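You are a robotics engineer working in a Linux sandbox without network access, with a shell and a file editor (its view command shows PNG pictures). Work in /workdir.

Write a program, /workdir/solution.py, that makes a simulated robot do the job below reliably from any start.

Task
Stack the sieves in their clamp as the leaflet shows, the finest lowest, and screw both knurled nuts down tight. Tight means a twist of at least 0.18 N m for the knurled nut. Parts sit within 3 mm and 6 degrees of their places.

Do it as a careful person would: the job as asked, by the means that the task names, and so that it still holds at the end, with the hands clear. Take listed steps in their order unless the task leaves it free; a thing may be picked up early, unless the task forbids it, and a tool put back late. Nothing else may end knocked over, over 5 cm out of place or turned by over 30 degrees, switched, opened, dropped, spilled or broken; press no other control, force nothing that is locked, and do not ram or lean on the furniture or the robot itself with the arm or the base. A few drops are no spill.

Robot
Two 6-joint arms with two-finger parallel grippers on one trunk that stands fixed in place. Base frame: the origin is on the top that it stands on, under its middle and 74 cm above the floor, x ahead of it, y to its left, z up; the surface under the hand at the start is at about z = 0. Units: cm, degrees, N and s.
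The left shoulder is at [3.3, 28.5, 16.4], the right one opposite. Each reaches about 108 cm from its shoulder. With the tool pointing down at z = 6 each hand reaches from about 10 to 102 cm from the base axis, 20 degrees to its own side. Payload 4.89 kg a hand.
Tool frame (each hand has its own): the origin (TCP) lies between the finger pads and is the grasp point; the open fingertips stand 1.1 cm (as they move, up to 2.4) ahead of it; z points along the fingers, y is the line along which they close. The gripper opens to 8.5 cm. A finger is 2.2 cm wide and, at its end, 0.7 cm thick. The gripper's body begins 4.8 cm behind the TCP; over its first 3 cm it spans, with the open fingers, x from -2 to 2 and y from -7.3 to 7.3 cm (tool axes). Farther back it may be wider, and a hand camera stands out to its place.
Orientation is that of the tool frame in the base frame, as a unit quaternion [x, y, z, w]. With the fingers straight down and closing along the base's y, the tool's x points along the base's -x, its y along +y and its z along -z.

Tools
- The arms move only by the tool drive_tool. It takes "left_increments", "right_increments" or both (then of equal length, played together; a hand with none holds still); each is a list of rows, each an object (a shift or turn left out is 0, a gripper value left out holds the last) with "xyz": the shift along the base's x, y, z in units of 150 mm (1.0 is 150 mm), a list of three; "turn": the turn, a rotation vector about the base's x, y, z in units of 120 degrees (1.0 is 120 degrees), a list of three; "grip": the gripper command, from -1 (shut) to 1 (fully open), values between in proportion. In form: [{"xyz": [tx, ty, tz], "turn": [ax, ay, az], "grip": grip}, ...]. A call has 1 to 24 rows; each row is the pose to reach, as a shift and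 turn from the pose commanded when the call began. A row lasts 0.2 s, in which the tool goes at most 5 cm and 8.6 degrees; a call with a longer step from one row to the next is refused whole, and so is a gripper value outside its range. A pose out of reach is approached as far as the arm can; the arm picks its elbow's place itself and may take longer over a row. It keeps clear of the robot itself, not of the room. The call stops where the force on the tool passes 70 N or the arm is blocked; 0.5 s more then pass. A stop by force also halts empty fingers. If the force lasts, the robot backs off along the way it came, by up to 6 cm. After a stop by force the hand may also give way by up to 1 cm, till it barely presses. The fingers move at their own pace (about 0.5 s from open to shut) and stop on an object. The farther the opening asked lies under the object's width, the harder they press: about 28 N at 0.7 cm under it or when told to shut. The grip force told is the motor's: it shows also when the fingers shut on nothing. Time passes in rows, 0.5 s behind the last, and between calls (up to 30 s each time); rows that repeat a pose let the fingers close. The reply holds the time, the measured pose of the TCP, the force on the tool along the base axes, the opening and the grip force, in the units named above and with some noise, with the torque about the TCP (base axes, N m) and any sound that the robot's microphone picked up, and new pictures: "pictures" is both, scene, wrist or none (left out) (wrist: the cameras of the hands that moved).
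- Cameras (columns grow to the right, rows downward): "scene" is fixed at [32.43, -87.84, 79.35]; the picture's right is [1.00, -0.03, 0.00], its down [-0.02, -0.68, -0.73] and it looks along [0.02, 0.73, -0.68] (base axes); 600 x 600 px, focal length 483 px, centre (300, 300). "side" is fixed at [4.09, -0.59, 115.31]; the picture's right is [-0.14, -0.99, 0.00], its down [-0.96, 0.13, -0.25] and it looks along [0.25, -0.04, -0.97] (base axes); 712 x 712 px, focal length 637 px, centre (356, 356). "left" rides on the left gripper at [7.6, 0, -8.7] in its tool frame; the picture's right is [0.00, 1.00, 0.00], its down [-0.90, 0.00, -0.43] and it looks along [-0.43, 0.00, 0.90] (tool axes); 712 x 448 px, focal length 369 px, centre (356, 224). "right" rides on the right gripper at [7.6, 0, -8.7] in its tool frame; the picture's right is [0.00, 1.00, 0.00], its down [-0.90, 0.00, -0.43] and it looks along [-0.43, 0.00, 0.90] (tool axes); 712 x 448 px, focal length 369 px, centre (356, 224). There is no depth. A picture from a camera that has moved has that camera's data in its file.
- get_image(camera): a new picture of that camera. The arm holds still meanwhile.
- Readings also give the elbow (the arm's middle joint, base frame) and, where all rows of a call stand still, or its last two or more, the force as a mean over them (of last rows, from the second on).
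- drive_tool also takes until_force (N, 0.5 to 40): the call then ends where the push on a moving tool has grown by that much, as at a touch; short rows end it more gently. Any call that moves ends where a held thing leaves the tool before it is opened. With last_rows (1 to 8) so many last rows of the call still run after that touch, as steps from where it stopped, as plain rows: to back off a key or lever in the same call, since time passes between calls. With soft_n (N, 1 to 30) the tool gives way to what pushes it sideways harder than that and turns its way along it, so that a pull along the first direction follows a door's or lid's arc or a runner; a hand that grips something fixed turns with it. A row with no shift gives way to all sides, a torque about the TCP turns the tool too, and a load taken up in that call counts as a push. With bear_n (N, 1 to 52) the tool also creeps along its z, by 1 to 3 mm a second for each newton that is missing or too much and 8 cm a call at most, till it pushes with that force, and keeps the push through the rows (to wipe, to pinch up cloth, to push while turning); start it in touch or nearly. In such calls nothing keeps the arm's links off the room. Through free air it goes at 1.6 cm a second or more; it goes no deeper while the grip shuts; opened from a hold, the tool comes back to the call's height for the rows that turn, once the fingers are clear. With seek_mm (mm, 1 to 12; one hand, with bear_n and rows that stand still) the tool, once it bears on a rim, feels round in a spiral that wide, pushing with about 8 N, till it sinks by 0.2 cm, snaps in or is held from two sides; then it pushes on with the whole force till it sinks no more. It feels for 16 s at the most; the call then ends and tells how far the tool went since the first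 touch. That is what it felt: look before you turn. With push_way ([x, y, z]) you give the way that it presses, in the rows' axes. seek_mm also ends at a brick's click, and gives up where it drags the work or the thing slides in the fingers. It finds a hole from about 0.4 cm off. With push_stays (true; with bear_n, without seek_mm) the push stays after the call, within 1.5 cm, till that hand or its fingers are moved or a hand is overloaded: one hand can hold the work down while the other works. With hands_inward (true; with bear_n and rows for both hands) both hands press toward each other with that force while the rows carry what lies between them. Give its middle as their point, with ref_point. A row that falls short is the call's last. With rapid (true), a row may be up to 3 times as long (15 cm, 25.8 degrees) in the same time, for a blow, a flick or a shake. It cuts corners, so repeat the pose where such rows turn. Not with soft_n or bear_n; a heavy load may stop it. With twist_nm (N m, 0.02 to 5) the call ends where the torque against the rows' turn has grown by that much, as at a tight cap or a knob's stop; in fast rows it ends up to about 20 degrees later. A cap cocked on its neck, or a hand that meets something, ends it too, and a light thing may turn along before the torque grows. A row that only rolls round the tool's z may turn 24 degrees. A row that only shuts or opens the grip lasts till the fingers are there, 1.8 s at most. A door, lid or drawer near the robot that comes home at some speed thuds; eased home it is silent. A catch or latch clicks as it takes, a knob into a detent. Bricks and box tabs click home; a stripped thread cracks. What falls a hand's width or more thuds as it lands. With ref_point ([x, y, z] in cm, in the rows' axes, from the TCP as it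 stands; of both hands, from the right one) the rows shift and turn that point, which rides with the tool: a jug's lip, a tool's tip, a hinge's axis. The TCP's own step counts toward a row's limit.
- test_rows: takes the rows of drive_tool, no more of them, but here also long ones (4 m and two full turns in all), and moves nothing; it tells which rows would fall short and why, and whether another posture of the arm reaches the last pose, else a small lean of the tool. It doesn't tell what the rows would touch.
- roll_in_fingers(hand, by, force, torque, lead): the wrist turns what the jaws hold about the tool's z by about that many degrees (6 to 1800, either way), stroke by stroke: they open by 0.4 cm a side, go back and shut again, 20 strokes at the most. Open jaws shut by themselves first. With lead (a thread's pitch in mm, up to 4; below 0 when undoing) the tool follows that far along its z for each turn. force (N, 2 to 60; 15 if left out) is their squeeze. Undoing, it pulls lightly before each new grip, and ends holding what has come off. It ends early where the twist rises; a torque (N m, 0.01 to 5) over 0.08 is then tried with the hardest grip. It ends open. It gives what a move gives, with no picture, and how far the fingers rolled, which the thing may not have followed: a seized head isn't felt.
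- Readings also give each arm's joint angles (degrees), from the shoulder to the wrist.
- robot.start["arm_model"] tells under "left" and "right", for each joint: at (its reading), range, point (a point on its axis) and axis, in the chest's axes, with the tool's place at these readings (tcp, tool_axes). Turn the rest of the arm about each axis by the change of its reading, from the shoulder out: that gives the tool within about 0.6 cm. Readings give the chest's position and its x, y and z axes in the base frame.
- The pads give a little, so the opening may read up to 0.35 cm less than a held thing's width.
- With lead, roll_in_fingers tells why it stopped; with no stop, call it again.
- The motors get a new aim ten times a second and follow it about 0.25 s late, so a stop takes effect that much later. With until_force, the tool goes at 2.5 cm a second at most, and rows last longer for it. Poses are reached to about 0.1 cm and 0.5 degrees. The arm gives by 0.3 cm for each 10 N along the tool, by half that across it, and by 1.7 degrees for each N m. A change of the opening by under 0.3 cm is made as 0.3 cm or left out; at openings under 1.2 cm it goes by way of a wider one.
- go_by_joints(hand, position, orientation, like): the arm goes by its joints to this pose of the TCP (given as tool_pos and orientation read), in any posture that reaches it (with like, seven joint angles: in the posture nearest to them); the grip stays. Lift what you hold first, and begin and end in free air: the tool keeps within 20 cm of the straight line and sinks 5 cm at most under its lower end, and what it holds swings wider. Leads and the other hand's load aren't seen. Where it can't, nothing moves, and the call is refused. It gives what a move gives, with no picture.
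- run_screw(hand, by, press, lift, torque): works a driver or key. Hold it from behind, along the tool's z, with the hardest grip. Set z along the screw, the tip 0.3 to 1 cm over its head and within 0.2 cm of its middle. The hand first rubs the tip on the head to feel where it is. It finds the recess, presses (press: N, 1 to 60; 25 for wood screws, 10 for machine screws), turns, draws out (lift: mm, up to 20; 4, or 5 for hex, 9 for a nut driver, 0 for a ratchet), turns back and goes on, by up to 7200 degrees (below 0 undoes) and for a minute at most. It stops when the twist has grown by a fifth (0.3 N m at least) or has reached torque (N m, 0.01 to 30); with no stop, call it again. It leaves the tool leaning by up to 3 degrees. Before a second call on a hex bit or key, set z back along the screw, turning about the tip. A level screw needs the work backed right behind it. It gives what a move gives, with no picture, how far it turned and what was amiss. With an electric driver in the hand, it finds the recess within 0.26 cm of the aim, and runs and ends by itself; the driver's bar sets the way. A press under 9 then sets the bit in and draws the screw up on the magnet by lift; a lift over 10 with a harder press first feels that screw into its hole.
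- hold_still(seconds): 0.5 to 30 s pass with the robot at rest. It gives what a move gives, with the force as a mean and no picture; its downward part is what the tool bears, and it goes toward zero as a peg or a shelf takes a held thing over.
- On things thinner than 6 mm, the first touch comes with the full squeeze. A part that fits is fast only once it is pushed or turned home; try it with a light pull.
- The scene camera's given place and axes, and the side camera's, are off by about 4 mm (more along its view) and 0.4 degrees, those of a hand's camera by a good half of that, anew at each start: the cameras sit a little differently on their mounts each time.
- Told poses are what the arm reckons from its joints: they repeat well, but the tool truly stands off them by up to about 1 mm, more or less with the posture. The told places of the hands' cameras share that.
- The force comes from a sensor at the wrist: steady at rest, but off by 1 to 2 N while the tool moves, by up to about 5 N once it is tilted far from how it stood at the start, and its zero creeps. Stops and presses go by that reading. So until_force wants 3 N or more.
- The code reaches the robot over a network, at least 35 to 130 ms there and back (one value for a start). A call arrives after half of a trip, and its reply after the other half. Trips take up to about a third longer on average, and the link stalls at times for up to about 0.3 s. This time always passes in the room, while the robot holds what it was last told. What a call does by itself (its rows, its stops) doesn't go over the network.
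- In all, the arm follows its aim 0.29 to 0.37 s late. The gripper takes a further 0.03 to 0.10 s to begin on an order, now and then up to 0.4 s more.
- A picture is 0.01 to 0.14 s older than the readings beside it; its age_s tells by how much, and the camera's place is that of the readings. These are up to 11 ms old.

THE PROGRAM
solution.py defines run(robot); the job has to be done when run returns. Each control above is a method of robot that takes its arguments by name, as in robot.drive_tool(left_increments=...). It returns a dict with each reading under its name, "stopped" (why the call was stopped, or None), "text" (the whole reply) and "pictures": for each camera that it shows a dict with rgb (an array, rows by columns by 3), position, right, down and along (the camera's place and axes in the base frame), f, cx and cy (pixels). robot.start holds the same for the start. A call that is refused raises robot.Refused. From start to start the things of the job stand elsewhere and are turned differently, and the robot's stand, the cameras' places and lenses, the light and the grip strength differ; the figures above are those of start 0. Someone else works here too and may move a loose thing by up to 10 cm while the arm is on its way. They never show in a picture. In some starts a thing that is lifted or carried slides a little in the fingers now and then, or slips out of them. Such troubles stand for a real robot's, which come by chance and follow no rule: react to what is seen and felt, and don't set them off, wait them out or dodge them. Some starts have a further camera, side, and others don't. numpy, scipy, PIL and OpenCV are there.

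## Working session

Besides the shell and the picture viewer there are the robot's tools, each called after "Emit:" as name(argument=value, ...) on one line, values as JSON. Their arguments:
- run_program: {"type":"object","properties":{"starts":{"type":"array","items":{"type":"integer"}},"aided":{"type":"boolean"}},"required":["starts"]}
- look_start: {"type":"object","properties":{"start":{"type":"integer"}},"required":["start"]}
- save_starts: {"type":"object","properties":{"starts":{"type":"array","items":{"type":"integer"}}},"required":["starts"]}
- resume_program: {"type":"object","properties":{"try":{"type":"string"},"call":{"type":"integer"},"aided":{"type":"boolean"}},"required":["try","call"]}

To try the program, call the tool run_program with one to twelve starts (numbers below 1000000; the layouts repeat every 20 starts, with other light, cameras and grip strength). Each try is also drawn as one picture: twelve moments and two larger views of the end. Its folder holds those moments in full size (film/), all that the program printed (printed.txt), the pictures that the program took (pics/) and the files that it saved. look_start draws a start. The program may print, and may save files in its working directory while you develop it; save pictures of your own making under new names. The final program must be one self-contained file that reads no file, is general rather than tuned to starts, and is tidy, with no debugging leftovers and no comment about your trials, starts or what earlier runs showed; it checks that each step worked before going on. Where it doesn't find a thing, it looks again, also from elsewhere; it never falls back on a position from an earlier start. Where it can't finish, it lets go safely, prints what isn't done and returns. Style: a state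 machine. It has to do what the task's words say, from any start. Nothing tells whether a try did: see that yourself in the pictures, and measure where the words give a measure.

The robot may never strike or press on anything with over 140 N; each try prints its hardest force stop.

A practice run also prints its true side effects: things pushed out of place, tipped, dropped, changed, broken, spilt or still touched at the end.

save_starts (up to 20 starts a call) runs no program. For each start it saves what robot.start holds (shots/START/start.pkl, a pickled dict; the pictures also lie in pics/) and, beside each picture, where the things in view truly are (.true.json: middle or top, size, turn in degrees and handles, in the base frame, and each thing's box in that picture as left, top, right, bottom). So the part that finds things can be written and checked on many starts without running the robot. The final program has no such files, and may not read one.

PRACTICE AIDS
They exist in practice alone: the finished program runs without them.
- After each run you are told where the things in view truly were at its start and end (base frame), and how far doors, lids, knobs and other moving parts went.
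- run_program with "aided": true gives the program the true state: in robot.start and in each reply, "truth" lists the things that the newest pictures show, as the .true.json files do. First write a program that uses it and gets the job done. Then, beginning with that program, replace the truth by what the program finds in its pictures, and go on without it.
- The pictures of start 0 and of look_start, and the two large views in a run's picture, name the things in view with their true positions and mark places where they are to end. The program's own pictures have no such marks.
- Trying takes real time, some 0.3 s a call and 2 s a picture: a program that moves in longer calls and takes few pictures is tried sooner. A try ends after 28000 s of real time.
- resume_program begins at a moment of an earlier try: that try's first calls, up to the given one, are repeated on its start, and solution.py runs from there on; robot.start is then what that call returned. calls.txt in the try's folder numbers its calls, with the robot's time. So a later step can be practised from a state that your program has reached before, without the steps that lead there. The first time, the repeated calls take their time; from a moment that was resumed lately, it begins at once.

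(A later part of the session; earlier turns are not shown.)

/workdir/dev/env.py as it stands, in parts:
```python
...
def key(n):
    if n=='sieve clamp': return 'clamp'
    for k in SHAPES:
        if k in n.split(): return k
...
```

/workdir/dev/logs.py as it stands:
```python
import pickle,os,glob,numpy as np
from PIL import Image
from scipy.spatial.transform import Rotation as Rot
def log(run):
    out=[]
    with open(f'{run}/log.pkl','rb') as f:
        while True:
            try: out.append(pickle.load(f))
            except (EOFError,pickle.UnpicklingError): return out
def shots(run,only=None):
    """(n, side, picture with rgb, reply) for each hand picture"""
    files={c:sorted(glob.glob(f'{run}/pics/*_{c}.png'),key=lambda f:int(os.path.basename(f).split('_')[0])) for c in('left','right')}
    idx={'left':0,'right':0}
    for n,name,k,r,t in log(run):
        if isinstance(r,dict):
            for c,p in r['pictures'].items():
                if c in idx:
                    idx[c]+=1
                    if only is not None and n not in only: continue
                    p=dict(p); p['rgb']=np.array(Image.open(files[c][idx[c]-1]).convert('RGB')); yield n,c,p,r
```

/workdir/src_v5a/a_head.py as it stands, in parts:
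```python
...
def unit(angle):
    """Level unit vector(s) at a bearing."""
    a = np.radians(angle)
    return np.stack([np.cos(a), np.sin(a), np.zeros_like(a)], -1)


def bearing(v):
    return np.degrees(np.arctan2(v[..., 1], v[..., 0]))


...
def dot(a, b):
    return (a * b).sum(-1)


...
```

```bash
cd /workdir; echo == 3; awk '/STORY green/{f=1} f{print} /STORY yellow/{exit}' runs/031_start3/trace.txt | cut -c1-170 | tail -50; echo == 7;  awk '/STORY purple/{f=1} f{print} /STORY blue/{exit}' runs/031_start7/trace.txt | cut -c1-170 | tail -50
```

```text
== 3
[492 902s]    measure [-0.53  0.    3.13] tilt -15.0 a None
[496 912s] APPROACH yellow 
[496 912s] HOVER yellow 
[498 914s] HOVER yellow 
[500 916s] GRASP yellow right pick [ 37.96 -22.04   2.99  57.     0.  ] place 0.0 -0.5874145575568832 part [ 37.96 -22.04   0.  ] 202.0
[507 927s] DROP yellow [ 32.68 -19.11  29.62  10.96 -11.99]
[507 927s] RECOVER yellow 
[509 929s] REVISIT yellow 
[513 937s] INSPECT yellow 
[514 938s]    part_at_seat None
[515 940s] SEEK yellow 
[517 942s]    strays [array([ 33.8, -23.2])]
[523 949s]    lay yellow [ 33.99 -23.1    2.57] a107.8 lean177.9 v1.00 f0.67 -> [ 33.95 -23.13   2.6 ] up [-0. -0. -1.] tumbled True
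[523 949s] APPROACH yellow 
[523 949s] HOVER yellow 
[528 966s] GRASP_TUMBLED yellow left pick [ 34.6  -22.49   2.48 225.    45.  ] place None None part [ 33.95 -23.13   2.6 ] None
[531 973s] SET_ASIDE yellow 
[539 995s] SEEK yellow 
[543 1002s]    strays [array([45.8, -7.6])]
[549 1008s]    lay yellow [45.54 -7.99  0.07] a-0.0 lean0.9 v0.92 f0.84 -> [45.55 -7.98  0.  ] up [0. 0. 1.] tumbled False
[549 1008s] APPROACH yellow 
[549 1008s] HOVER yellow 
[553 1022s] HOVER yellow 
[555 1024s] HOVER yellow 
[557 1029s] HOVER yellow 
[560 1037s] HOVER yellow 
[562 1042s] GRASP yellow left pick [  45.6    -7.9     2.99 -203.      0.  ] place 0.0 -85.58741455755688 part [45.6 -7.9  0. ] 27.0
[569 1052s] DROP yellow [  44.98   -1.9    19.83 -180.95    2.11]
[569 1052s] RECOVER yellow 
[571 1055s] SEEK yellow 
[574 1061s]    strays [array([48.6, -8.4])]
[582 1072s]    lay yellow [48.26 -8.42  0.02] a119.7 lean1.7 v1.00 f0.78 -> [48.29 -8.4   0.  ] up [0. 0. 1.] tumbled False
[582 1072s] APPROACH yellow 
[582 1072s] HOVER yellow 
[586 1086s] HOVER yellow 
[588 1089s] HOVER yellow 
[590 1092s] HOVER yellow 
[592 1094s] GRASP yellow left pick [ 48.35  -8.34   2.99 350.     0.  ] place 0.0 194.41258544244312 part [48.35 -8.34  0.  ] None
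[597 1102s] CARRY yellow 
[600 1110s]    measure [ 0.02 -0.    2.99] tilt 0.1 a None
[600 1110s]    refit_clamp 0.08 [ 26.42 -14.47  -0.  ] a-125.8 lean0.2 v0.74 f0.90
[600 1110s] STACK yellow 
[601 1112s]    measure [0.03 0.   2.99] tilt 0.1 a None
[601 1112s]    rim [0.2  0.12]
[604 1118s]    measure [0.02 0.   2.99] tilt 0.1 a None
[604 1118s]    underside yellow 0.07 at [  26.63  -14.32   14.95 -165.52    0.24] stop True
[604 1118s] RELEASE yellow 
[605 1119s] INSPECT yellow 
[606 1121s]    part_at_seat yellow [ 0.12  0.11 -0.01] lean0.8 f1.00
[607 1122s] STORY yellow | 180 u | u
== 7
[206 396s] DROP blue [ 32.34  20.9   29.59 -33.42 -17.3 ]
[206 396s] RECOVER blue 
[208 398s] SEEK blue 
[210 400s]    strays [array([30.6, 27.8])]
[216 407s]    lay blue [30.3  27.59  0.04] a-0.1 lean0.3 v1.00 f0.82 -> [30.29 27.58  0.  ] up [0. 0. 1.] tumbled False
[216 407s] APPROACH blue 
[216 407s] HOVER blue 
[218 418s] HOVER blue 
[220 420s] GRASP blue left pick [ 30.3   27.59   2.99 -24.     0.  ] place 0.0 -25.626489533170513 part [30.3  27.59  0.  ] 191.0
[227 431s] DROP blue [ 29.98  23.43  29.56 -24.28 -13.38]
[227 431s] RECOVER blue 
[229 433s] SEEK blue 
[231 435s]    strays [array([28. , 28.8])]
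[237 442s]    lay blue [28.   28.62  2.56] a179.9 lean179.2 v1.00 f0.84 -> [28.01 28.63  2.6 ] up [-0. -0. -1.] tumbled True
[237 442s] APPROACH blue 
[237 442s] HOVER blue 
[242 462s] GRASP_TUMBLED blue right pick [ 28.91  28.79   2.48 190.    45.  ] place None None part [28.01 28.63  2.6 ] None
[245 469s] SET_ASIDE blue 
[253 492s] SEEK blue 
[255 496s]    strays [array([ 42. , -22.2])]
[261 502s]    lay blue [ 41.82 -22.18  -0.  ] a-0.2 lean0.8 v0.98 f0.88 -> [ 41.84 -22.17   0.  ] up [0. 0. 1.] tumbled False
[261 502s] APPROACH blue 
[261 502s] HOVER blue 
[263 514s] GRASP blue right pick [ 41.85 -22.17   2.99  85.     0.  ] place None None part [ 41.85 -22.17   0.  ] None
[268 523s] SET_ASIDE blue 
[270 525s]    measure [0.02 0.   3.03] tilt 0.2 a 249.0
[274 534s] SEEK blue 
[278 542s]    strays [array([44.2, -4.2])]
[286 553s]    lay blue [43.96 -3.96 -0.01] a-60.2 lean0.6 v1.00 f0.87 -> [43.98 -3.97  0.  ] up [0. 0. 1.] tumbled False
[286 553s] APPROACH blue 
[286 553s] HOVER blue 
[288 563s] HOVER blue 
[290 566s] HOVER blue 
[292 569s] HOVER blue 
[294 572s] HOVER blue 
[297 578s] HOVER blue 
[299 582s] HOVER blue 
[301 586s] GRASP blue right pick [ 43.99  -3.99   2.99 -45.     0.  ] place 0.0 -35.62648953317051 part [43.99 -3.99  0.  ] None
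[306 594s] CARRY blue 
[308 597s]    measure [-0.07 -0.01  3.07] tilt -0.1 a None
[308 597s]    refit_clamp 0.03 [27.33 -9.78 -0.  ] a-80.5 lean0.2 v0.80 f0.90
[308 597s] STACK blue 
[309 600s]    measure [-0.07 -0.01  3.07] tilt -0.1 a None
[309 600s]    rim [ 0.09 -0.01]
[312 606s]    measure [-0.07 -0.01  3.07] tilt -0.1 a None
[312 606s]    underside blue -0.01 at [ 27.42  -9.77   8.95 -35.64  -0.22] stop True
[312 606s] RELEASE blue 
[313 607s] INSPECT blue 
[314 609s]    part_at_seat blue [0.09 0.01 0.07] lean0.4 f0.96
[315 611s] STORY blue | u | 180 u u
```

```bash
cd /workdir; for s in 11 12; do echo "== $s"; awk '/STORY bar/{f=1} f{print}' runs/031_start$s/trace.txt | grep -v measure | cut -c1-170 | head -110 | grep -E "underside|part_at|refit|stop|SETB|DROP|STORY|RELEASE|stud" ; done; ls runs/031_start11 runs/031_start11/film; cat runs/031_start11/printed.txt | tail -5
```

```text
== 11
[829 1463s] STORY bar | ? | ?
[840 1482s] DROP washer [ 43.63 -11.5   29.25   0.   -17.4 ]
[869 1523s] DROP washer [  39.53  -10.83   17.82 -274.09   -3.05]
[890 1559s]    refit_clamp 0.03 [25.98  1.07 -0.  ] a-106.8 lean0.0 v0.95 f0.76
[892 1560s]    stud_tip -7.0 [-0.07  0.04  0.  ]
[895 1567s]    underside washer 1.38 at [ 27.99   7.8   25.85 -36.25  -0.54] stop False
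[897 1571s]    underside washer -0.01 at [ 27.93   7.78  24.47 -36.25  -0.29] stop True
[897 1571s] RELEASE washer 
[899 1574s]    part_at_seat washer [-0.1   0.05  0.03] lean0.2 f0.88
[900 1575s] STORY washer | u | u
[922 1611s] DROP washer [ 37.97  22.01  29.2  -30.27  -3.  ]
[949 1652s] DROP washer [40.04 18.42 17.82 45.93 -4.02]
[968 1680s]    refit_clamp 0.04 [25.95  1.02 -0.  ] a-106.7 lean0.1 v0.88 f0.75
[970 1682s]    stud_tip 7.0 [-0.02  0.05  0.  ]
[973 1689s]    underside washer 1.39 at [ 23.89  -5.62  25.82 -51.7    0.36] stop False
[975 1692s]    underside washer 0.01 at [ 23.95  -5.62  24.45 -52.1    0.11] stop True
[975 1692s] RELEASE washer 
[977 1695s]    part_at_seat washer [ 0.01  0.02 -0.  ] lean0.8 f0.95
[978 1696s] STORY washer | u | u
[989 1715s] DROP nut [ 47.17 -22.87  29.35  -0.46   6.7 ]
[1049 1794s] SETBACK the right arm has no free way
[1051 1796s] SETBACK the right hand fell short of its pose
[1053 1798s] SETBACK the right hand fell short of its pose
[1055 1800s] SETBACK the right hand fell short of its pose
[1057 1802s] SETBACK the right hand fell short of its pose
[1059 1804s] SETBACK the right hand fell short of its pose
[1061 1806s] SETBACK the right hand fell short of its pose
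[1063 1808s] SETBACK the right hand fell short of its pose
[1065 1810s] SETBACK the right hand fell short of its pose
[1067 1812s] SETBACK the right hand fell short of its pose
[1069 1814s] SETBACK the right hand fell short of its pose
[1071 1815s] SETBACK the right hand fell short of its pose
[1073 1817s] SETBACK the right hand fell short of its pose
[1075 1819s] SETBACK the right hand fell short of its pose
[1077 1821s] SETBACK the right hand fell short of its pose
[1079 1823s] SETBACK the right hand fell short of its pose
[1081 1825s] SETBACK the right hand fell short of its pose
== 12
[966 1649s] STORY bar | ? | ?
[977 1668s] DROP washer [ 27.99 -11.01  29.29  19.82   1.91]
[983 1674s]    part_at_seat None
[1001 1703s] DROP washer [  31.28  -13.26   29.3  -305.89   -6.83]
[1007 1709s]    part_at_seat None
[1121 1880s]    refit_clamp 0.12 [25.74  0.01  0.  ] a-90.0 lean0.2 v0.72 f0.76
[1123 1882s]    stud_tip -7.0 [ 0.03 -0.01  0.  ]
[1126 1889s]    underside washer 1.27 at [ 25.83   7.02  25.72 -40.35   0.04] stop False
[1128 1892s]    underside washer 0.15 at [ 25.81   7.12  24.6  -40.35   0.04] stop True
[1128 1892s] RELEASE washer 
[1130 1895s]    part_at_seat washer [ 0.06 -0.05  0.05] lean1.7 f0.95
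[1131 1896s] STORY washer | u | u
runs/031_start11:
calls.txt
film
film.png
log.pkl
pics
printed.txt
solution.py
states.pkl
trace.txt

runs/031_start11/film:
00_0s.png
01_56s.png
02_106s.png
03_187s.png
04_298s.png
05_478s.png
06_705s.png
07_871s.png
08_1083s.png
09_1404s.png
10_1731s.png
11_1960s.png
LOST nut call 1163 too many {((61.0, -19.0, 0.8), 180), ((38.6, -13.9, 0.8), 0)} hand fell short of its pose SB:the right hand fell short of its pose SB:the right hand fell short of its pose SB:the right hand fell short of its pose
LOST nut call 1223 too many {((61.0, -19.0, 0.8), 180), ((38.6, -13.9, 0.8), 0)} hand fell short of its pose SB:the right hand fell short of its pose SB:the right hand fell short of its pose SB:the right hand fell short of its pose
drops 25 lost 2
206 MB real 2369 s, sim 1959 s, 1223 calls
```

View /workdir/runs/031_start11/film.png

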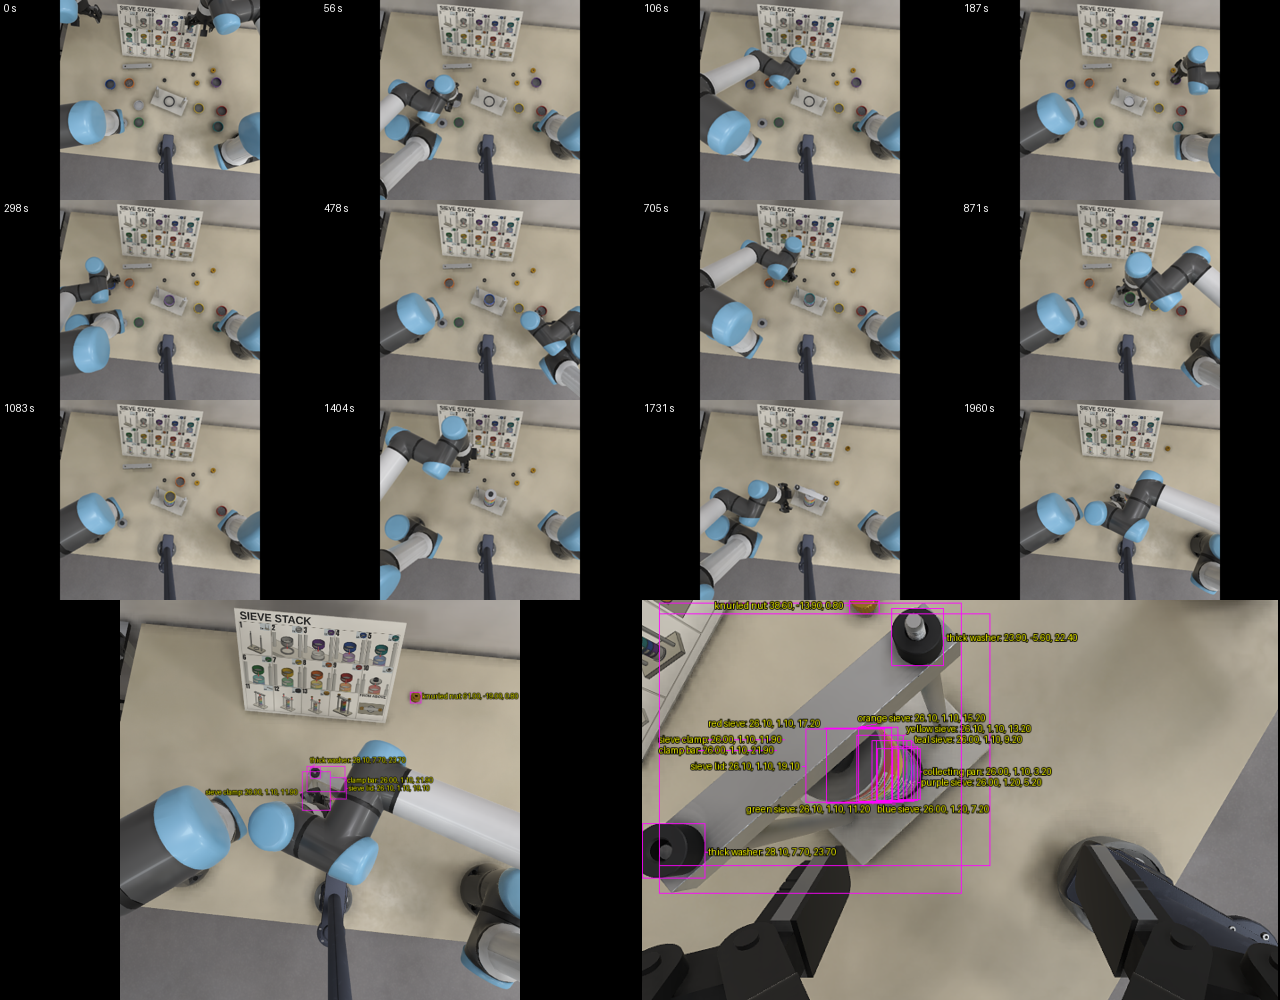

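```bash
cd /workdir/dev; cat > t_a.py <<'E'
from env import *
for run in ('031_start11','031_start12'):
    run='/workdir/runs/'+run
    last=None
    for x in log(run):
        r=x[3]
        if isinstance(r,dict) and r.get('truth'):
            for t in r['truth']:
                if key(t['name'])=='bar':
                    s=(tuple(t['centre']),t['tilt'],t['yaw'],t.get('foot_top_z'))
                    if s!=last and x[0]>750: print(x[0],s)
                    last=s
E
python t_a.py | tail -70
```

```text
764 ((45.3, 21.7, 5.8), 0, -82.0, [5.1, 6.5])
766 ((44.5, 22.4, 0.7), 0, -77.0, [0.0, 1.4])
786 ((44.4, 22.4, 0.7), 0, -77.0, [0.0, 1.4])
787 ((44.4, 22.4, 5.7), 1, -77.0, [4.9, 6.4])
788 ((44.4, 22.4, 5.7), 0, -77.0, [4.9, 6.4])
789 ((43.0, 22.4, 0.7), 0, -89.0, [0.0, 1.4])
810 ((43.0, 22.5, 5.7), 0, -89.0, [5.0, 6.4])
812 ((29.8, -0.1, 27.3), 0, -107.0, [26.6, 28.0])
814 ((26.1, -12.0, 28.5), 0, -106.0, [27.7, 29.2])
816 ((18.9, -9.9, 28.6), 0, -106.0, [27.8, 29.3])
817 ((19.0, -9.9, 28.6), 0, -106.0, [27.8, 29.3])
818 ((30.0, 1.4, 28.5), 0, -106.0, [27.7, 29.2])
819 ((30.0, 1.4, 28.4), 0, -106.0, [27.7, 29.2])
820 ((22.9, 3.5, 28.5), 0, -106.0, [27.8, 29.2])
821 ((26.1, 1.1, 27.4), 0, -107.0, [26.6, 28.1])
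822 ((26.0, 1.1, 25.1), 0, -107.0, [24.4, 25.8])
823 ((26.0, 1.1, 24.0), 0, -107.0, [23.2, 24.7])
825 ((26.0, 1.1, 21.1), 0, -107.0, [20.4, 21.8])
1019 ((25.9, 1.0, 21.1), 0, -108.0, [20.4, 21.8])
1023 ((26.0, 1.1, 21.9), 8, -107.0, [20.3, 23.4])
899 ((42.1, 19.2, 5.8), 1, -85.0, [5.1, 6.5])
901 ((42.0, 19.9, 0.7), 0, -85.0, [0.0, 1.4])
922 ((41.9, 19.9, 5.6), 1, -85.0, [4.9, 6.4])
924 ((42.1, 19.4, 0.7), 0, -86.0, [0.0, 1.4])
945 ((42.0, 19.4, 5.8), 0, -86.0, [5.0, 6.5])
947 ((30.1, 0.0, 27.3), 0, -89.0, [26.6, 28.0])
949 ((29.6, -12.4, 28.5), 0, -90.0, [27.8, 29.3])
951 ((22.2, -12.4, 28.5), 0, -90.0, [27.8, 29.2])
953 ((29.6, 1.6, 28.5), 0, -90.0, [27.7, 29.3])
955 ((22.3, 1.6, 28.6), 0, -90.0, [27.8, 29.3])
956 ((25.9, 0.1, 27.3), 0, -89.0, [26.6, 28.0])
957 ((26.0, 0.0, 25.1), 0, -89.0, [24.4, 25.9])
958 ((26.1, 0.1, 24.0), 0, -89.0, [23.3, 24.7])
960 ((26.1, 0.1, 23.9), 0, -89.0, [23.2, 24.7])
962 ((26.1, 0.1, 21.1), 0, -89.0, [20.4, 21.8])
992 ((26.0, 0.1, 21.1), 0, -90.0, [20.4, 21.8])
1001 ((25.8, 0.0, 21.8), 6, -90.0, [20.3, 23.3])
```

```bash
cd /workdir; awk -F'[][ ]' '$2>=985 && $2<=1055' runs/031_start11/trace.txt | cut -c1-170; echo; awk -F'[][ ]' '$2>=975 && $2<=1125' runs/031_start12/trace.txt | cut -c1-170; cd dev; cat > t_a.py <<'E'
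from env import *
for run,a,b in (('031_start11',1015,1030),('031_start11',1044,1054),('031_start12',990,1002)):
    run='/workdir/runs/'+run; print(run)
    for x in log(run):
        r=x[3]
        if a<=x[0]<=b and isinstance(r,dict) and 'time_s' in r:
            def P(s):
                ax=Rotation.from_quat(r[s+'_orientation']).as_matrix(); h=bearing(ax[:,1])-90
                return np.array([*r[s+'_tool_pos'],h,np.degrees(np.arctan2(dot(ax[:,2],unit(h)),-ax[2,2])),r[s+'_grip_width']])
            print(x[0],x[1],P('left'),P('right'),r['stopped'],np.array(r['right_joint angles']))
E
python t_a.py
```

```text
[989 1715s] DROP nut [ 47.17 -22.87  29.35  -0.46   6.7 ]
[989 1715s] RECOVER nut 
[991 1717s] SEEK nut 
[993 1719s]    strays [array([23.2,  5. ]), array([25.2,  7. ]), array([20.4,  4.8])]
[1008 1738s]    strays [array([26.2,  5. ]), array([28.8,  6.2])]
[1021 1752s]    strays []
[1023 1757s]    strays []
[1025 1759s]    strays []
[1027 1761s]    strays []
[1029 1763s]    strays [array([22., -3.]), array([19.4, -1.8]), array([23.2, -5.6])]
[1049 1794s]    test: right hand would fall short: row 1 (row 1: the arm would meet the other arm; short by 3.6 cm and 0.0 degrees; another posture of the arm reaches the
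[1049 1794s] SETBACK the right arm has no free way
[1049 1794s] RECOVER nut 
[1051 1796s] SETBACK the right hand fell short of its pose
[1051 1796s] RECOVER nut 
[1053 1798s] SETBACK the right hand fell short of its pose
[1053 1798s] RECOVER nut 
[1055 1800s] SETBACK the right hand fell short of its pose
[1055 1800s] RECOVER nut 

[977 1668s] DROP washer [ 27.99 -11.01  29.29  19.82   1.91]
[977 1668s] RECOVER washer 
[979 1670s] REVISIT washer 
[982 1672s] INSPECT washer 
[983 1674s]    part_at_seat None
[984 1675s] SEEK washer 
[986 1678s]    strays [array([ 29.4, -13.4])]
[992 1685s]    lay washer [ 29.37 -13.45   1.03] a34.0 lean178.3 v1.00 f0.93 -> [ 29.37 -13.44   0.  ] up [0. 0. 1.] tumbled False
[992 1685s] APPROACH washer 
[992 1685s] HOVER washer 
[994 1691s] GRASP washer right pick [ 29.36 -13.4    2.66 125.     0.  ] place 7.0 39.98638492355283 part [ 29.36 -13.4    0.  ] None
[1001 1703s] DROP washer [  31.28  -13.26   29.3  -305.89   -6.83]
[1001 1703s] RECOVER washer 
[1003 1705s] REVISIT washer 
[1006 1708s] INSPECT washer 
[1007 1709s]    part_at_seat None
[1008 1710s] SEEK washer 
[1010 1713s]    strays []
[1012 1715s]    strays [array([20.8,  9.2]), array([21., 13.])]
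[1031 1750s]    strays [array([20.4, -1.4])]
[1043 1767s]    strays []
[1045 1770s]    strays [array([ 48. , -69.4]), array([ 45.8, -69.2]), array([ 43.6, -69.2]), array([ 41.4, -69.2]), array([ 39.2, -69.2])]
[1061 1795s]    strays [array([ 54.6, -69. ]), array([ 47.4, -69. ]), array([ 49.8, -69. ]), array([ 52.4, -69. ]), array([ 45.4, -68.8])]
[1069 1808s]    strays [array([ 15.8, -10. ])]
[1080 1823s]    strays [array([ 22.2, -13.8])]
[1090 1837s]    strays [array([ 46.4, -69.2]), array([ 14.2, -12.8]), array([ 15.2, -15.2]), array([ 15.6, -17.2]), array([ 54.4, -70.8]), array([ 57.2, -71. ]), array([ 
[1098 1846s]    strays [array([10. , 15.8]), array([ 8.4, 13.6])]
[1112 1865s] APPROACH washer 
[1112 1865s] HOVER washer 
[1114 1870s] GRASP washer left pick [ 28.35  13.24   2.66 305.     0.  ] place -7.0 -40.01361507644717 part [28.35 13.24  0.  ] None
[1119 1877s] CARRY washer 
[1121 1880s]    measure [-0.02  0.    2.65] tilt 0.0 a None
[1121 1880s]    refit_clamp 0.12 [25.74  0.01  0.  ] a-90.0 lean0.2 v0.72 f0.76
[1121 1880s] FIT_ON_STUD washer 
[1123 1882s]    measure [-0.02  0.    2.65] tilt 0.0 a None
[1123 1882s]    stud_tip -7.0 [ 0.03 -0.01  0.  ]
/workdir/runs/031_start11
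1016 drive_tool [ 25.23   9.16   9.98 -39.7   24.76   8.53] [ 45.94 -54.98  37.01   0.11  -0.11   8.53] None [-36.8 -12.5   0.   97.6  84.8  89.7 -36.9]
1019 drive_tool [ 28.07  10.78   9.96 -80.12  25.4    8.53] [ 45.94 -54.99  37.01   0.11  -0.11   8.53] None [-36.8 -12.5   0.   97.6  84.8  89.7 -36.9]
1021 drive_tool [ 28.07  10.8    9.96 -80.12  25.4    8.53] [ 46.98 -35.97  36.95  -0.15 -24.96   8.53] None [-8.2  2.3  0.  81.5 59.1 93.7 -7.2]
1023 drive_tool [ 40.     4.01  37.03   0.14 -25.18   8.53] [ 46.99 -35.98  36.94  -0.26 -24.96   8.53] None [-8.2  2.3  0.  81.5 59.2 93.7 -7.2]
1025 drive_tool [ 40.     4.    37.03   0.02 -25.18   8.53] [ 38.04 -40.03  36.97   0.31 -24.96   8.53] None [-15.8 -10.7   0.   93.6  58.7  96.6 -14.7]
1027 drive_tool [ 29.94  13.97  36.95   0.14 -25.18   8.53] [ 38.04 -40.03  36.97   0.31 -24.96   8.53] None [-15.8 -10.7   0.   93.6  58.7  96.6 -14.7]
1029 drive_tool [ 47.03  20.02  37.     0.17 -24.82   8.53] [ 38.04 -40.03  36.97   0.31 -24.96   8.53] None [-15.8 -10.7   0.   93.6  58.7  96.6 -14.7]
/workdir/runs/031_start11
1044 drive_tool [46.   54.99 36.96 -0.    0.11  8.53] [15.83 -4.77  9.93 40.05 25.01  8.53] None [ 60.4  -8.2   0.  149.5 164.9  98.4  18.6]
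1047 drive_tool [46.   54.99 36.96  0.    0.11  8.53] [16.53 -0.71 30.02 86.56 10.32  8.53] None [ 54.2 -17.6   0.  114.4 105.6  84.7 -32. ]
1048 drive_tool [46.   55.   36.95 -0.    0.11  8.53] [  17.12    2.21    9.99 -240.16  -24.81    8.53] None [ 68.9  14.    0.  111.7 109.3 108.9 -48.2]
1050 drive_tool [46.01 54.98 36.95 -0.11  0.11  8.53] [  17.1     2.21   26.28 -240.14  -24.9     8.53] None [ 69.    5.    0.   96.3  84.9 109.  -48.2]
1051 drive_tool [46.01 54.98 36.95  0.    0.11  8.53] [  17.1     2.22   26.27 -240.13  -25.      8.53] None [ 69.    5.    0.   96.3  84.8 109.1 -48.1]
1052 drive_tool [46.01 54.98 36.96  0.    0.11  8.53] [  17.1     2.22   26.28 -240.13  -25.      8.53] None [ 69.    5.    0.   96.3  84.8 109.1 -48.1]
1053 drive_tool [46.01 54.98 36.95  0.    0.11  8.53] [  17.1     2.22   26.28 -240.13  -25.      8.53] None [ 69.    5.    0.   96.3  84.8 109.1 -48.1]
1054 drive_tool [46.01 54.98 36.96  0.    0.11  8.53] [  17.1     2.22   26.28 -240.13  -25.      8.53] None [ 69.    5.    0.   96.3  84.8 109.1 -48.1]
/workdir/runs/031_start12
992 drive_tool [46.03 55.04 37.01  0.   -0.34  8.53] [  29.42  -13.4    10.96 -200.04    0.07    8.53] None [  29.5   -9.6    0.   135.7  125.8   90.  -130.5]
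994 drive_tool [46.03 55.05 37.01  0.   -0.34  8.53] [  29.42  -13.38    7.71 -234.77   -0.1     3.8 ] None [ 29.5  -5.6   0.  138.7 133.1  90.1 -95.6]
995 drive_tool [46.02 55.04 37.01  0.   -0.34  8.53] [  29.36  -13.44    2.67 -234.77   -0.1     3.8 ] None [ 29.5   2.3   0.  142.3 144.7  90.1 -95.7]
996 drive_tool [46.03 55.04 37.01  0.   -0.34  8.53] [  29.35  -13.45    2.68 -234.77   -0.1     3.8 ] None [ 29.5   2.3   0.  142.4 144.7  90.1 -95.7]
997 drive_tool [46.03 55.04 37.01  0.   -0.34  8.53] [  29.35  -13.45    2.67 -235.28    0.41    3.8 ] None [ 29.2   2.2   0.  142.5 144.8  89.6 -95.5]
998 drive_tool [46.02 55.04 37.01  0.   -0.34  8.53] [  29.36  -13.45    2.69 -235.28    0.41    2.21] None [ 29.2   2.2   0.  142.5 144.8  89.6 -95.5]
999 drive_tool [46.03 55.03 37.01 -0.11 -0.34  8.53] [  29.25  -13.47    7.6  -235.28    0.41    2.21] None [ 29.2  -5.8   0.  139.1 133.3  89.6 -95.5]
1001 drive_tool [46.02 55.05 37.    0.   -0.34  8.53] [25.98 -6.89 29.3  40.09 -7.12  3.8 ] None [ 41.1 -10.6   0.  105.9  88.2  90.2   1. ]
1002 drive_tool [46.02 55.05 37.01  0.   -0.34  8.53] [25.99 -6.91 29.29 40.21 -6.97  3.8 ] None [ 40.9 -10.7   0.  106.   88.3  89.9   0.7]
```

```bash
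cd /workdir; echo == 7; awk -F'[][ ]' '$2>=940' runs/031_start7/trace.txt | cut -c1-170 | head -60; echo == 3;  awk -F'[][ ]' '$2>=940' runs/031_start3/trace.txt | grep -v measure| cut -c1-170 | tail -60
```

```text
== 7
[940 1693s] INSPECT washer 
[941 1694s]    part_at_seat None
[942 1696s] SEEK washer 
[944 1698s]    strays [array([34.2, -1.4]), array([ 21.8, -32.8]), array([ 22.8, -15.4]), array([ 22.8, -34.8]), array([ 24. , -20.8]), array([ 20. , -34.8]), array([ 23.
[956 1721s]    lay washer [34.16 -1.33  1.06] a-107.7 lean179.1 v1.00 f0.85 -> [34.15 -1.33  0.  ] up [0. 0. 1.] tumbled False
[956 1721s] APPROACH washer 
[956 1721s] HOVER washer 
[958 1726s] GRASP washer left pick [ 34.16  -1.31   2.66 225.     0.  ] place -7.0 -50.22339648259042 part [34.16 -1.31  0.  ] None
[965 1738s] DROP washer [ 29.17  -1.09  29.28 -57.29   9.22]
[965 1738s] RECOVER washer 
[967 1741s] REVISIT washer 
[970 1744s] INSPECT washer 
[971 1745s]    part_at_seat None
[972 1747s] SEEK washer 
[974 1750s]    strays [array([ 21.2, -33.2]), array([32.8, -4.6]), array([ 22.8, -15.6]), array([ 22.8, -35.4]), array([ 19.8, -34.8]), array([ 24. , -20.8]), array([ 23.
[989 1774s]    lay washer [33.29 -4.93  1.05] a142.4 lean89.9 v1.00 f0.84 -> [33.29 -4.93  1.09] up [-0.54  0.84  0.  ] tumbled True
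[989 1774s] APPROACH washer 
[989 1774s] DRAG washer 
[997 1802s] SEEK washer 
[999 1806s]    strays [array([ 21.2, -33. ]), array([32.8, -4.6]), array([ 22.8, -15.4]), array([ 22.8, -35. ]), array([ 19.8, -35. ]), array([ 24. , -20.6]), array([ 23.
[1002 1810s]    test: right hand would fall short: row 4, 5 (row 4: the arm would meet the robot's body; short by 0.4 cm and 2.0 degrees; no clear posture reaches the las
[1015 1831s]    lay washer [32.73 -4.06  1.04] a-166.0 lean90.2 v1.00 f0.80 -> [33.27 -4.9   1.09] up [-0.54  0.84  0.  ] tumbled True
[1015 1831s] APPROACH washer 
[1015 1831s] DRAG washer 
[1023 1859s] SEEK washer 
[1025 1864s]    strays [array([ 21.4, -32.8]), array([32.8, -4.6]), array([ 22.8, -15.4]), array([ 22.6, -34.6]), array([ 19.8, -34.8]), array([ 24. , -20.6]), array([ 23
[1028 1868s]    test: right hand would fall short: row 3 (row 3: the arm would meet the robot's body; short by 2.6 cm and 9.0 degrees; no clear posture reaches the last p
[1029 1868s]    test: right hand would fall short: row 4 (row 4: the arm would meet the robot's body; short by 2.4 cm and 11.0 degrees; no clear posture reaches the last 
[1042 1888s]    lay washer [33.26 -4.93  1.  ] a-153.9 lean89.8 v1.00 f0.98 -> [33.26 -4.93  1.09] up [-0.53  0.85  0.  ] tumbled True
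[1042 1888s] APPROACH washer 
[1042 1888s] DRAG washer 
[1050 1916s] SEEK washer 
[1052 1922s]    strays [array([ 21.4, -33. ]), array([32.6, -4.4]), array([ 22.8, -15.6]), array([ 22.8, -34.6]), array([ 19.8, -35. ]), array([ 23.8, -21. ]), array([ 23
[1055 1925s]    test: right hand would fall short: row 3 (row 3: the arm would meet the robot's body; short by 2.8 cm and 9.0 degrees; no clear posture reaches the last p
[1056 1925s]    test: right hand would fall short: row 4 (row 4: the arm would meet the robot's body; short by 2.5 cm and 11.0 degrees; no clear posture reaches the last 
[1069 1946s]    lay washer [33.29 -4.95  0.97] a-26.6 lean90.3 v1.00 f0.91 -> [32.75 -4.1   1.09] up [ 0.54 -0.84  0.  ] tumbled True
[1069 1946s] APPROACH washer 
[1069 1946s] DRAG washer 
[1077 1974s] SEEK washer 
[1079 1977s]    strays [array([ 21.2, -33. ]), array([32.8, -4.6]), array([ 22.8, -15.4]), array([ 22.6, -35. ]), array([ 19.8, -34.8]), array([ 23.2, -17.4]), array([ 24
[1082 1981s]    test: right hand would fall short: row 4, 5 (row 4: the arm would meet the robot's body; short by 0.4 cm and 2.0 degrees; no clear posture reaches the las
[1095 2001s]    lay washer [33.29 -4.91  1.05] a68.4 lean89.8 v1.00 f0.98 -> [33.29 -4.91  1.09] up [-0.58  0.82  0.  ] tumbled True
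[1095 2001s] APPROACH washer 
[1095 2001s] SURVEY washer 
== 3
[959 1706s] STORY washer | u | 90
[959 1706s] APPROACH washer 
[959 1706s] HOVER washer 
[961 1707s] GRASP washer left pick [ 38.04  22.01   2.66 275.     0.  ] place -7.0 -50.54738918053995 part [38.04 22.01  0.  ] None
[968 1717s] DROP washer [ 36.12  14.42  17.82 -76.06  -3.11]
[968 1717s] RECOVER washer 
[970 1720s] SEEK washer 
[972 1723s]    strays [array([36.2, 30.6]), array([ 18.8, -28. ]), array([ 19., -26.]), array([ 20.8, -27.4])]
[978 1730s]    lay washer [36.01 30.55  0.03] a-179.0 lean3.7 v1.00 f0.92 -> [35.99 30.52  0.  ] up [0. 0. 1.] tumbled False
[978 1730s] APPROACH washer 
[978 1730s] HOVER washer 
[980 1735s] GRASP washer left pick [35.97 30.51  2.66 80.    0.  ] place -7.0 -50.54738918053995 part [35.97 30.51  0.  ] None
[986 1743s] SET_ASIDE washer 
[991 1752s] STORY washer | 90
[991 1752s] APPROACH nut 
[991 1752s] HOVER nut 
[995 1760s] GRASP nut right pick [ 52.45 -33.02   2.72  20.     0.  ] place 7.0 24.452610819460048 part [ 52.45 -33.02   0.  ] None
[1002 1770s] DROP nut [ 48.26 -30.22  20.12  21.01   8.26]
[1002 1770s] RECOVER nut 
[1004 1772s] SEEK nut 
[1006 1775s]    strays [array([ 51.8, -33.2]), array([21.2, -9.8]), array([23.4, -8. ])]
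[1012 1781s]    lay nut [ 51.67 -33.29  -0.1 ] a0.1 lean4.1 v1.00 f0.77 -> [ 51.71 -33.25   0.  ] up [0. 0. 1.] tumbled False
[1012 1781s] APPROACH nut 
[1012 1781s] HOVER nut 
[1014 1787s] GRASP nut right pick [ 51.73 -33.2    2.72 280.     0.  ] place 7.0 24.452610819460048 part [ 51.73 -33.2    0.  ] None
[1020 1796s] SET_ASIDE nut 
[1026 1808s] STORY nut | u
[1026 1808s] APPROACH nut 
[1026 1808s] HOVER nut 
[1028 1811s] GRASP nut right pick [ 41.87 -29.13   2.72 320.     0.  ] place 7.0 24.452610819460048 part [ 41.87 -29.13   0.  ] None
[1035 1822s] DROP nut [ 33.23 -25.16  20.8  -11.43  -9.38]
[1035 1822s] RECOVER nut 
[1037 1824s] SEEK nut 
[1039 1826s]    strays [array([ 27.8, -19.2])]
[1045 1834s]    lay nut [ 27.59 -19.05   3.41] a36.1 lean175.2 v1.00 f0.67 -> [ 27.56 -18.99   3.29] up [-0. -0. -1.] tumbled True
[1045 1834s] APPROACH nut 
[1045 1834s] HOVER nut 
[1047 1842s] GRASP nut right pick [ 37.96 -20.08   2.72  55.     0.  ] place 7.0 24.452610819460048 part [ 37.96 -20.08   0.  ] None
[1052 1850s]    stop: stopped in row 3 (right hand): the held thing left the tool; the commanded pose is now the
[1052 1850s] RECOVER nut 
[1054 1853s] SEEK nut 
[1056 1856s]    strays [array([ 42.4, -18.8])]
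[1062 1862s]    lay nut [ 42.48 -18.85   1.43] a179.8 lean177.8 v1.00 f0.79 -> [ 42.5  -18.84   1.6 ] up [-0. -0. -1.] tumbled True
[1062 1862s] APPROACH nut 
[1062 1862s] HOVER nut 
[1066 1876s] GRASP_TUMBLED nut left pick [ 42.2  -17.7    2.75 285.    45.  ] place None None part [ 42.5  -18.84   1.6 ] None
[1069 1882s] SET_ASIDE nut 
[1076 1897s] SEEK nut 
[1078 1902s]    strays [array([35.4,  4.8]), array([ 23.2, -17.6])]
[1084 1909s]    lay nut [35.54  3.64  1.49] a-66.6 lean90.6 v1.00 f0.72 -> [35.54  3.64  1.47] up [-0.09  1.   -0.01] tumbled True
[1084 1909s] APPROACH nut 
[1084 1909s] HOVER nut 
[1088 1922s] GRASP_TUMBLED nut right pick [ 35.32   5.97   2.56  95.38 -55.  ] place None None part [35.54  3.64  1.47] None
[1091 1929s] SET_ASIDE nut 
[1097 1942s] SEEK nut 
[1099 1948s]    strays [array([ 38., -20.])]
[1105 1955s]    lay nut [ 38.06 -20.    -0.14] a-60.3 lean1.8 v1.00 f0.85 -> [ 38.03 -20.     0.  ] up [0. 0. 1.] tumbled False
[1105 1955s] APPROACH nut 
[1105 1955s] HOVER nut 
[1107 1961s] GRASP nut right pick [ 38.04 -19.95   2.72 295.     0.  ] place 7.0 24.452610819460048 part [ 38.04 -19.95   0.  ] None
```

```bash
cd /workdir; echo == 16; awk -F'[][ ]' '$2>=985 && $2<=1075' runs/031_start16/trace.txt | grep -v measure| cut -c1-190 ; echo == 12;  awk -F'[][ ]' '$2>=760 && $2<=850' runs/031_start12/trace.txt | grep -v measure| cut -c1-170; echo == 9;  awk -F'[][ ]' '$2>=700 && $2<=756' runs/031_start9/trace.txt | grep -v measure| cut -c1-170; echo == 3;  awk -F'[][ ]' '$2>=60 && $2<=172' runs/031_start3/trace.txt | grep -v measure| cut -c1-170
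```

```text
== 16
[994 1696s]    strays [array([27. , -0.6]), array([20.8, -1.4])]
[1016 1731s]    strays []
[1018 1733s]    strays []
[1020 1736s]    strays []
[1022 1739s]    strays [array([ 26.2, -14.2])]
[1028 1749s]    stop: stopped in row 12 (right hand): the force on the tool passed its limit at 71 N (the readin
[1028 1749s] RECOVER nut 
[1029 1751s] APPROACH nut 
[1029 1751s] HOVER nut 
[1031 1756s] GRASP nut right pick [ 44.05 -22.34   2.72  50.     0.  ] place 7.0 23.966380095875053 part [ 44.05 -22.34   0.  ] None
[1036 1764s] CARRY nut 
[1038 1767s]    refit_clamp 0.03 [26.38 -9.99  0.  ] a-76.0 lean0.2 v0.93 f0.76
[1038 1767s] FIT_ON_STUD nut 
[1040 1769s]    stud_tip 7.0 [ 0.04 -0.01  0.  ]
[1043 1774s]    underside nut 0.74 at [ 27.96 -16.83  26.22  23.65   0.16] stop True
[1043 1774s] SCREW nut 
[1045 1777s] STORY nut | u | SB:the right arm was stopped in row 12 (rig
[1045 1777s] APPROACH nut 
[1045 1777s] SURVEY nut 
[1055 1790s]    take_stock missing ['nut'] 
[1057 1792s]    take_stock missing ['nut'] 
[1059 1795s]    take_stock missing ['nut'] 
[1061 1798s]    take_stock missing ['nut'] 
[1063 1801s]    take_stock missing ['nut'] 
[1065 1804s]    take_stock missing ['nut'] 
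[1067 1806s]    take_stock missing ['nut'] 
[1067 1806s] SEEK nut 
[1069 1809s]    strays [array([ 30.2, -14. ]), array([ 29.6, -17.6]), array([ 27.6, -15.6])]
== 12
[764 1312s]    take_stock missing ['lid'] washer:2.48 nut:2.08 washer:1.96 nut:1.43 bar:1.42
[766 1315s]    take_stock missing ['lid'] washer:2.96 nut:2.58 washer:1.96 nut:1.80 bar:1.42
[768 1318s]    take_stock missing ['lid'] washer:3.46 nut:3.04 nut:2.09 washer:1.96 bar:1.42
[770 1321s]    take_stock missing ['lid'] washer:3.96 nut:3.47 nut:2.52 washer:1.96 bar:1.42
[772 1325s]    take_stock missing ['lid'] washer:4.42 nut:3.85 nut:2.52 washer:2.42 bar:1.82
[774 1328s]    take_stock missing ['lid'] washer:4.42 nut:3.85 washer:2.89 nut:2.52 bar:1.82
[776 1331s]    take_stock missing ['lid'] washer:4.90 nut:4.09 washer:3.39 nut:2.90 bar:2.20
[776 1331s] SEEK lid 
[778 1333s]    strays [array([39.4, 15. ]), array([ 25.6, -23.8])]
[786 1341s]    lay lid [38.59 14.48  2.66] a-34.3 lean141.2 v0.91 f0.68 -> [38.59 14.48  2.61] up [-0.35  0.52 -0.78] tumbled True
[786 1341s] APPROACH lid 
[786 1341s] DRAG lid 
[792 1366s] SEEK lid 
[794 1369s]    strays [array([32.2, 20.4]), array([ 25.4, -23.6])]
[800 1375s]    lay lid [32.1  20.31  2.22] a-35.7 lean179.9 v1.00 f0.65 -> [32.1  20.31  2.4 ] up [-0. -0. -1.] tumbled True
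[800 1375s] APPROACH lid 
[800 1375s] HOVER lid 
[805 1392s] GRASP_TUMBLED lid right pick [ 32.1   21.22   2.48 270.    45.  ] place None None part [32.1  20.31  2.4 ] None
[808 1398s] SET_ASIDE lid 
[814 1412s] SEEK lid 
[816 1416s]    strays [array([ 37.4, -28.6]), array([16.6,  1.4]), array([16.8, 25.6]), array([ 30., -62.])]
[822 1423s]    lay lid [ 37.25 -28.68  -0.01] a-0.0 lean0.4 v1.00 f0.89 -> [ 37.25 -28.67   0.  ] up [0. 0. 1.] tumbled False
[822 1423s] APPROACH lid 
[822 1423s] HOVER lid 
[824 1430s] GRASP lid right pick [ 37.24 -28.63   3.7   80.     0.  ] place 0.0 45.936216751485375 part [ 37.24 -28.63   0.  ] None
[831 1440s] DROP lid [ 37.22 -28.7   30.3   79.86 -16.56]
[831 1440s] RECOVER lid 
[833 1442s] SEEK lid 
[835 1445s]    strays [array([25.6, 26.6]), array([ 38. , -32.4])]
== 9
[700 1228s]    take_stock missing ['bar'] washer:3.38 washer:3.36 nut:2.52 nut:1.91
[702 1231s]    take_stock missing ['bar'] washer:3.38 washer:3.36 nut:3.04 nut:1.91
[704 1234s]    take_stock missing ['bar'] washer:3.38 washer:3.36 nut:3.04 nut:1.91
[706 1237s]    take_stock missing ['bar'] washer:3.86 washer:3.38 nut:3.04 nut:1.91
[706 1237s] SEEK bar 
[706 1237s] APPROACH bar 
[706 1237s] SURVEY bar 
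[716 1250s]    take_stock missing ['bar'] washer:2.38 washer:1.88 nut:1.49 nut:1.40
[718 1253s]    take_stock missing ['bar'] washer:2.87 washer:2.35 nut:1.84 nut:1.40
[720 1256s]    take_stock missing ['bar'] washer:2.87 washer:2.86 nut:1.84 nut:1.40
[722 1259s]    take_stock missing ['bar'] washer:3.38 washer:3.34 nut:2.20 nut:1.93
[724 1262s]    take_stock missing ['bar'] washer:3.38 washer:3.34 nut:2.73 nut:1.93
[726 1265s]    take_stock missing ['bar'] washer:3.38 washer:3.34 nut:2.73 nut:1.93
[728 1268s]    take_stock missing ['bar'] washer:3.87 washer:3.34 nut:2.73 nut:1.93
[728 1268s] SEEK bar 
[728 1268s] APPROACH bar 
[728 1268s] SURVEY bar 
[738 1280s]    take_stock missing [] washer:2.39 washer:1.89 nut:1.54 nut:1.34 bar:0.25
[738 1280s] APPROACH bar 
[738 1280s] DRAG bar 
[744 1301s] SEEK bar 
[744 1301s] APPROACH bar 
[744 1301s] SURVEY bar 
[754 1314s]    take_stock missing [] washer:2.38 washer:1.90 nut:1.57 nut:1.23 bar:0.16
[754 1314s] APPROACH bar 
[754 1314s] SURVEY bar 
[754 1314s] LOST bar no bar stands in view and within reach {((43.8, 14.5, 1.3), 90)}
[754 1314s] STORY bar | ? ? ? ?
[754 1314s] WAKE washer 
[756 1323s] SURVEY washer 
== 3
[60 99s] GRASP pan left pick [ 14.67   8.5    2.99 265.     0.  ] place 0.0 -70.52947032678786 part [14.67  8.5   0.  ] None
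[65 107s] CARRY pan 
[67 111s]    refit_clamp 0.12 [ 26.54 -14.57   0.  ] a-125.5 lean0.2 v0.85 f0.92
[67 111s] STACK pan 
[68 114s]    rim [0.   0.06]
[71 119s]    underside pan 0.52 at [ 26.51 -14.51   5.24 -70.3    0.16] stop True
[73 125s]    underside pan 0.05 at [ 26.54 -14.42   4.86 -70.21  -0.19] stop True
[73 125s] RELEASE pan 
[74 127s] INSPECT pan 
[75 128s]    part_at_seat pan [-0.05  0.16  0.04] lean0.5 f0.73
[76 130s] STORY pan | u | u
[76 130s] APPROACH purple 
[76 130s] HOVER purple 
[80 138s] GRASP purple right pick [ 39.22 -39.64   2.99  33.     0.  ] place 0.0 4.45055360167224 part [ 39.22 -39.64   0.  ] 173.0
[85 146s]    stop: stopped in row 3 (right hand): the held thing left the tool; the commanded pose is now the
[85 146s] RECOVER purple 
[87 149s] SEEK purple 
[89 152s]    strays [array([ 41.8, -42.6])]
[95 158s]    lay purple [ 41.71 -42.6   -0.04] a-0.0 lean0.4 v1.00 f0.83 -> [ 41.71 -42.61   0.  ] up [0. 0. 1.] tumbled False
[95 158s] APPROACH purple 
[95 158s] HOVER purple 
[97 169s] GRASP purple right pick [ 41.69 -42.64   2.99 -42.     0.  ] place 0.0 -80.54944639832776 part [ 41.69 -42.64   0.  ] 183.0
[104 180s] DROP purple [ 37.9  -35.56  29.64 -51.79   0.67]
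[104 180s] RECOVER purple 
[106 182s] SEEK purple 
[108 186s]    strays [array([ 48.8, -32. ])]
[114 192s]    lay purple [ 48.37 -31.76   0.03] a0.0 lean0.2 v0.86 f0.80 -> [ 48.38 -31.77   0.  ] up [0. 0. 1.] tumbled False
[114 192s] APPROACH purple 
[114 192s] HOVER purple 
[116 203s] HOVER purple 
[118 205s] GRASP purple right pick [ 48.39 -31.78   2.99  -8.     0.  ] place 0.0 -0.5494463983277598 part [ 48.39 -31.78   0.  ] 137.0
[125 216s] DROP purple [ 45.2  -28.87  21.8   -6.16   6.32]
[125 216s] RECOVER purple 
[127 218s] SEEK purple 
[129 220s]    strays [array([ 45.6, -32.6])]
[135 226s]    lay purple [ 45.42 -32.42  -0.11] a0.1 lean0.6 v1.00 f0.79 -> [ 45.43 -32.41   0.  ] up [0. 0. 1.] tumbled False
[135 226s] APPROACH purple 
[135 226s] HOVER purple 
[137 236s] HOVER purple 
[139 238s] GRASP purple right pick [ 45.42 -32.39   2.99 -66.     0.  ] place 0.0 -70.54944639832776 part [ 45.42 -32.39   0.  ] 149.0
[144 246s]    stop: stopped in row 3 (right hand): the held thing left the tool; the commanded pose is now the
[144 246s] RECOVER purple 
[146 248s] SEEK purple 
[148 252s]    strays [array([ 43. , -33.2])]
[154 258s]    lay purple [ 43.03 -33.35  -0.04] a-0.0 lean0.6 v0.93 f0.77 -> [ 43.04 -33.36   0.  ] up [0. 0. 1.] tumbled False
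[154 258s] APPROACH purple 
[154 258s] HOVER purple 
[156 268s] HOVER purple 
[158 271s] GRASP purple right pick [ 42.99 -33.35   2.99 -67.     0.  ] place 0.0 -70.54944639832776 part [ 42.99 -33.35   0.  ] 148.0
[163 280s] CARRY purple 
[165 283s]    refit_clamp 0.12 [ 26.42 -14.43  -0.  ] a-125.5 lean0.1 v0.83 f0.81
[165 283s] STACK purple 
[166 286s]    rim [0.04 0.01]
[169 292s]    underside purple 0.05 at [ 26.49 -14.38   6.95 -69.48  -0.06] stop True
[169 292s] RELEASE purple 
[170 293s] INSPECT purple 
[171 295s]    part_at_seat purple [ 0.05 -0.03  0.01] lean0.3 f0.86
[172 297s] STORY purple SB:the right arm was stopped in row 3 (righ u | u | u SB:the right arm was stopped in row 3 (righ u
[172 297s] APPROACH blue 
[172 297s] HOVER blue 
```

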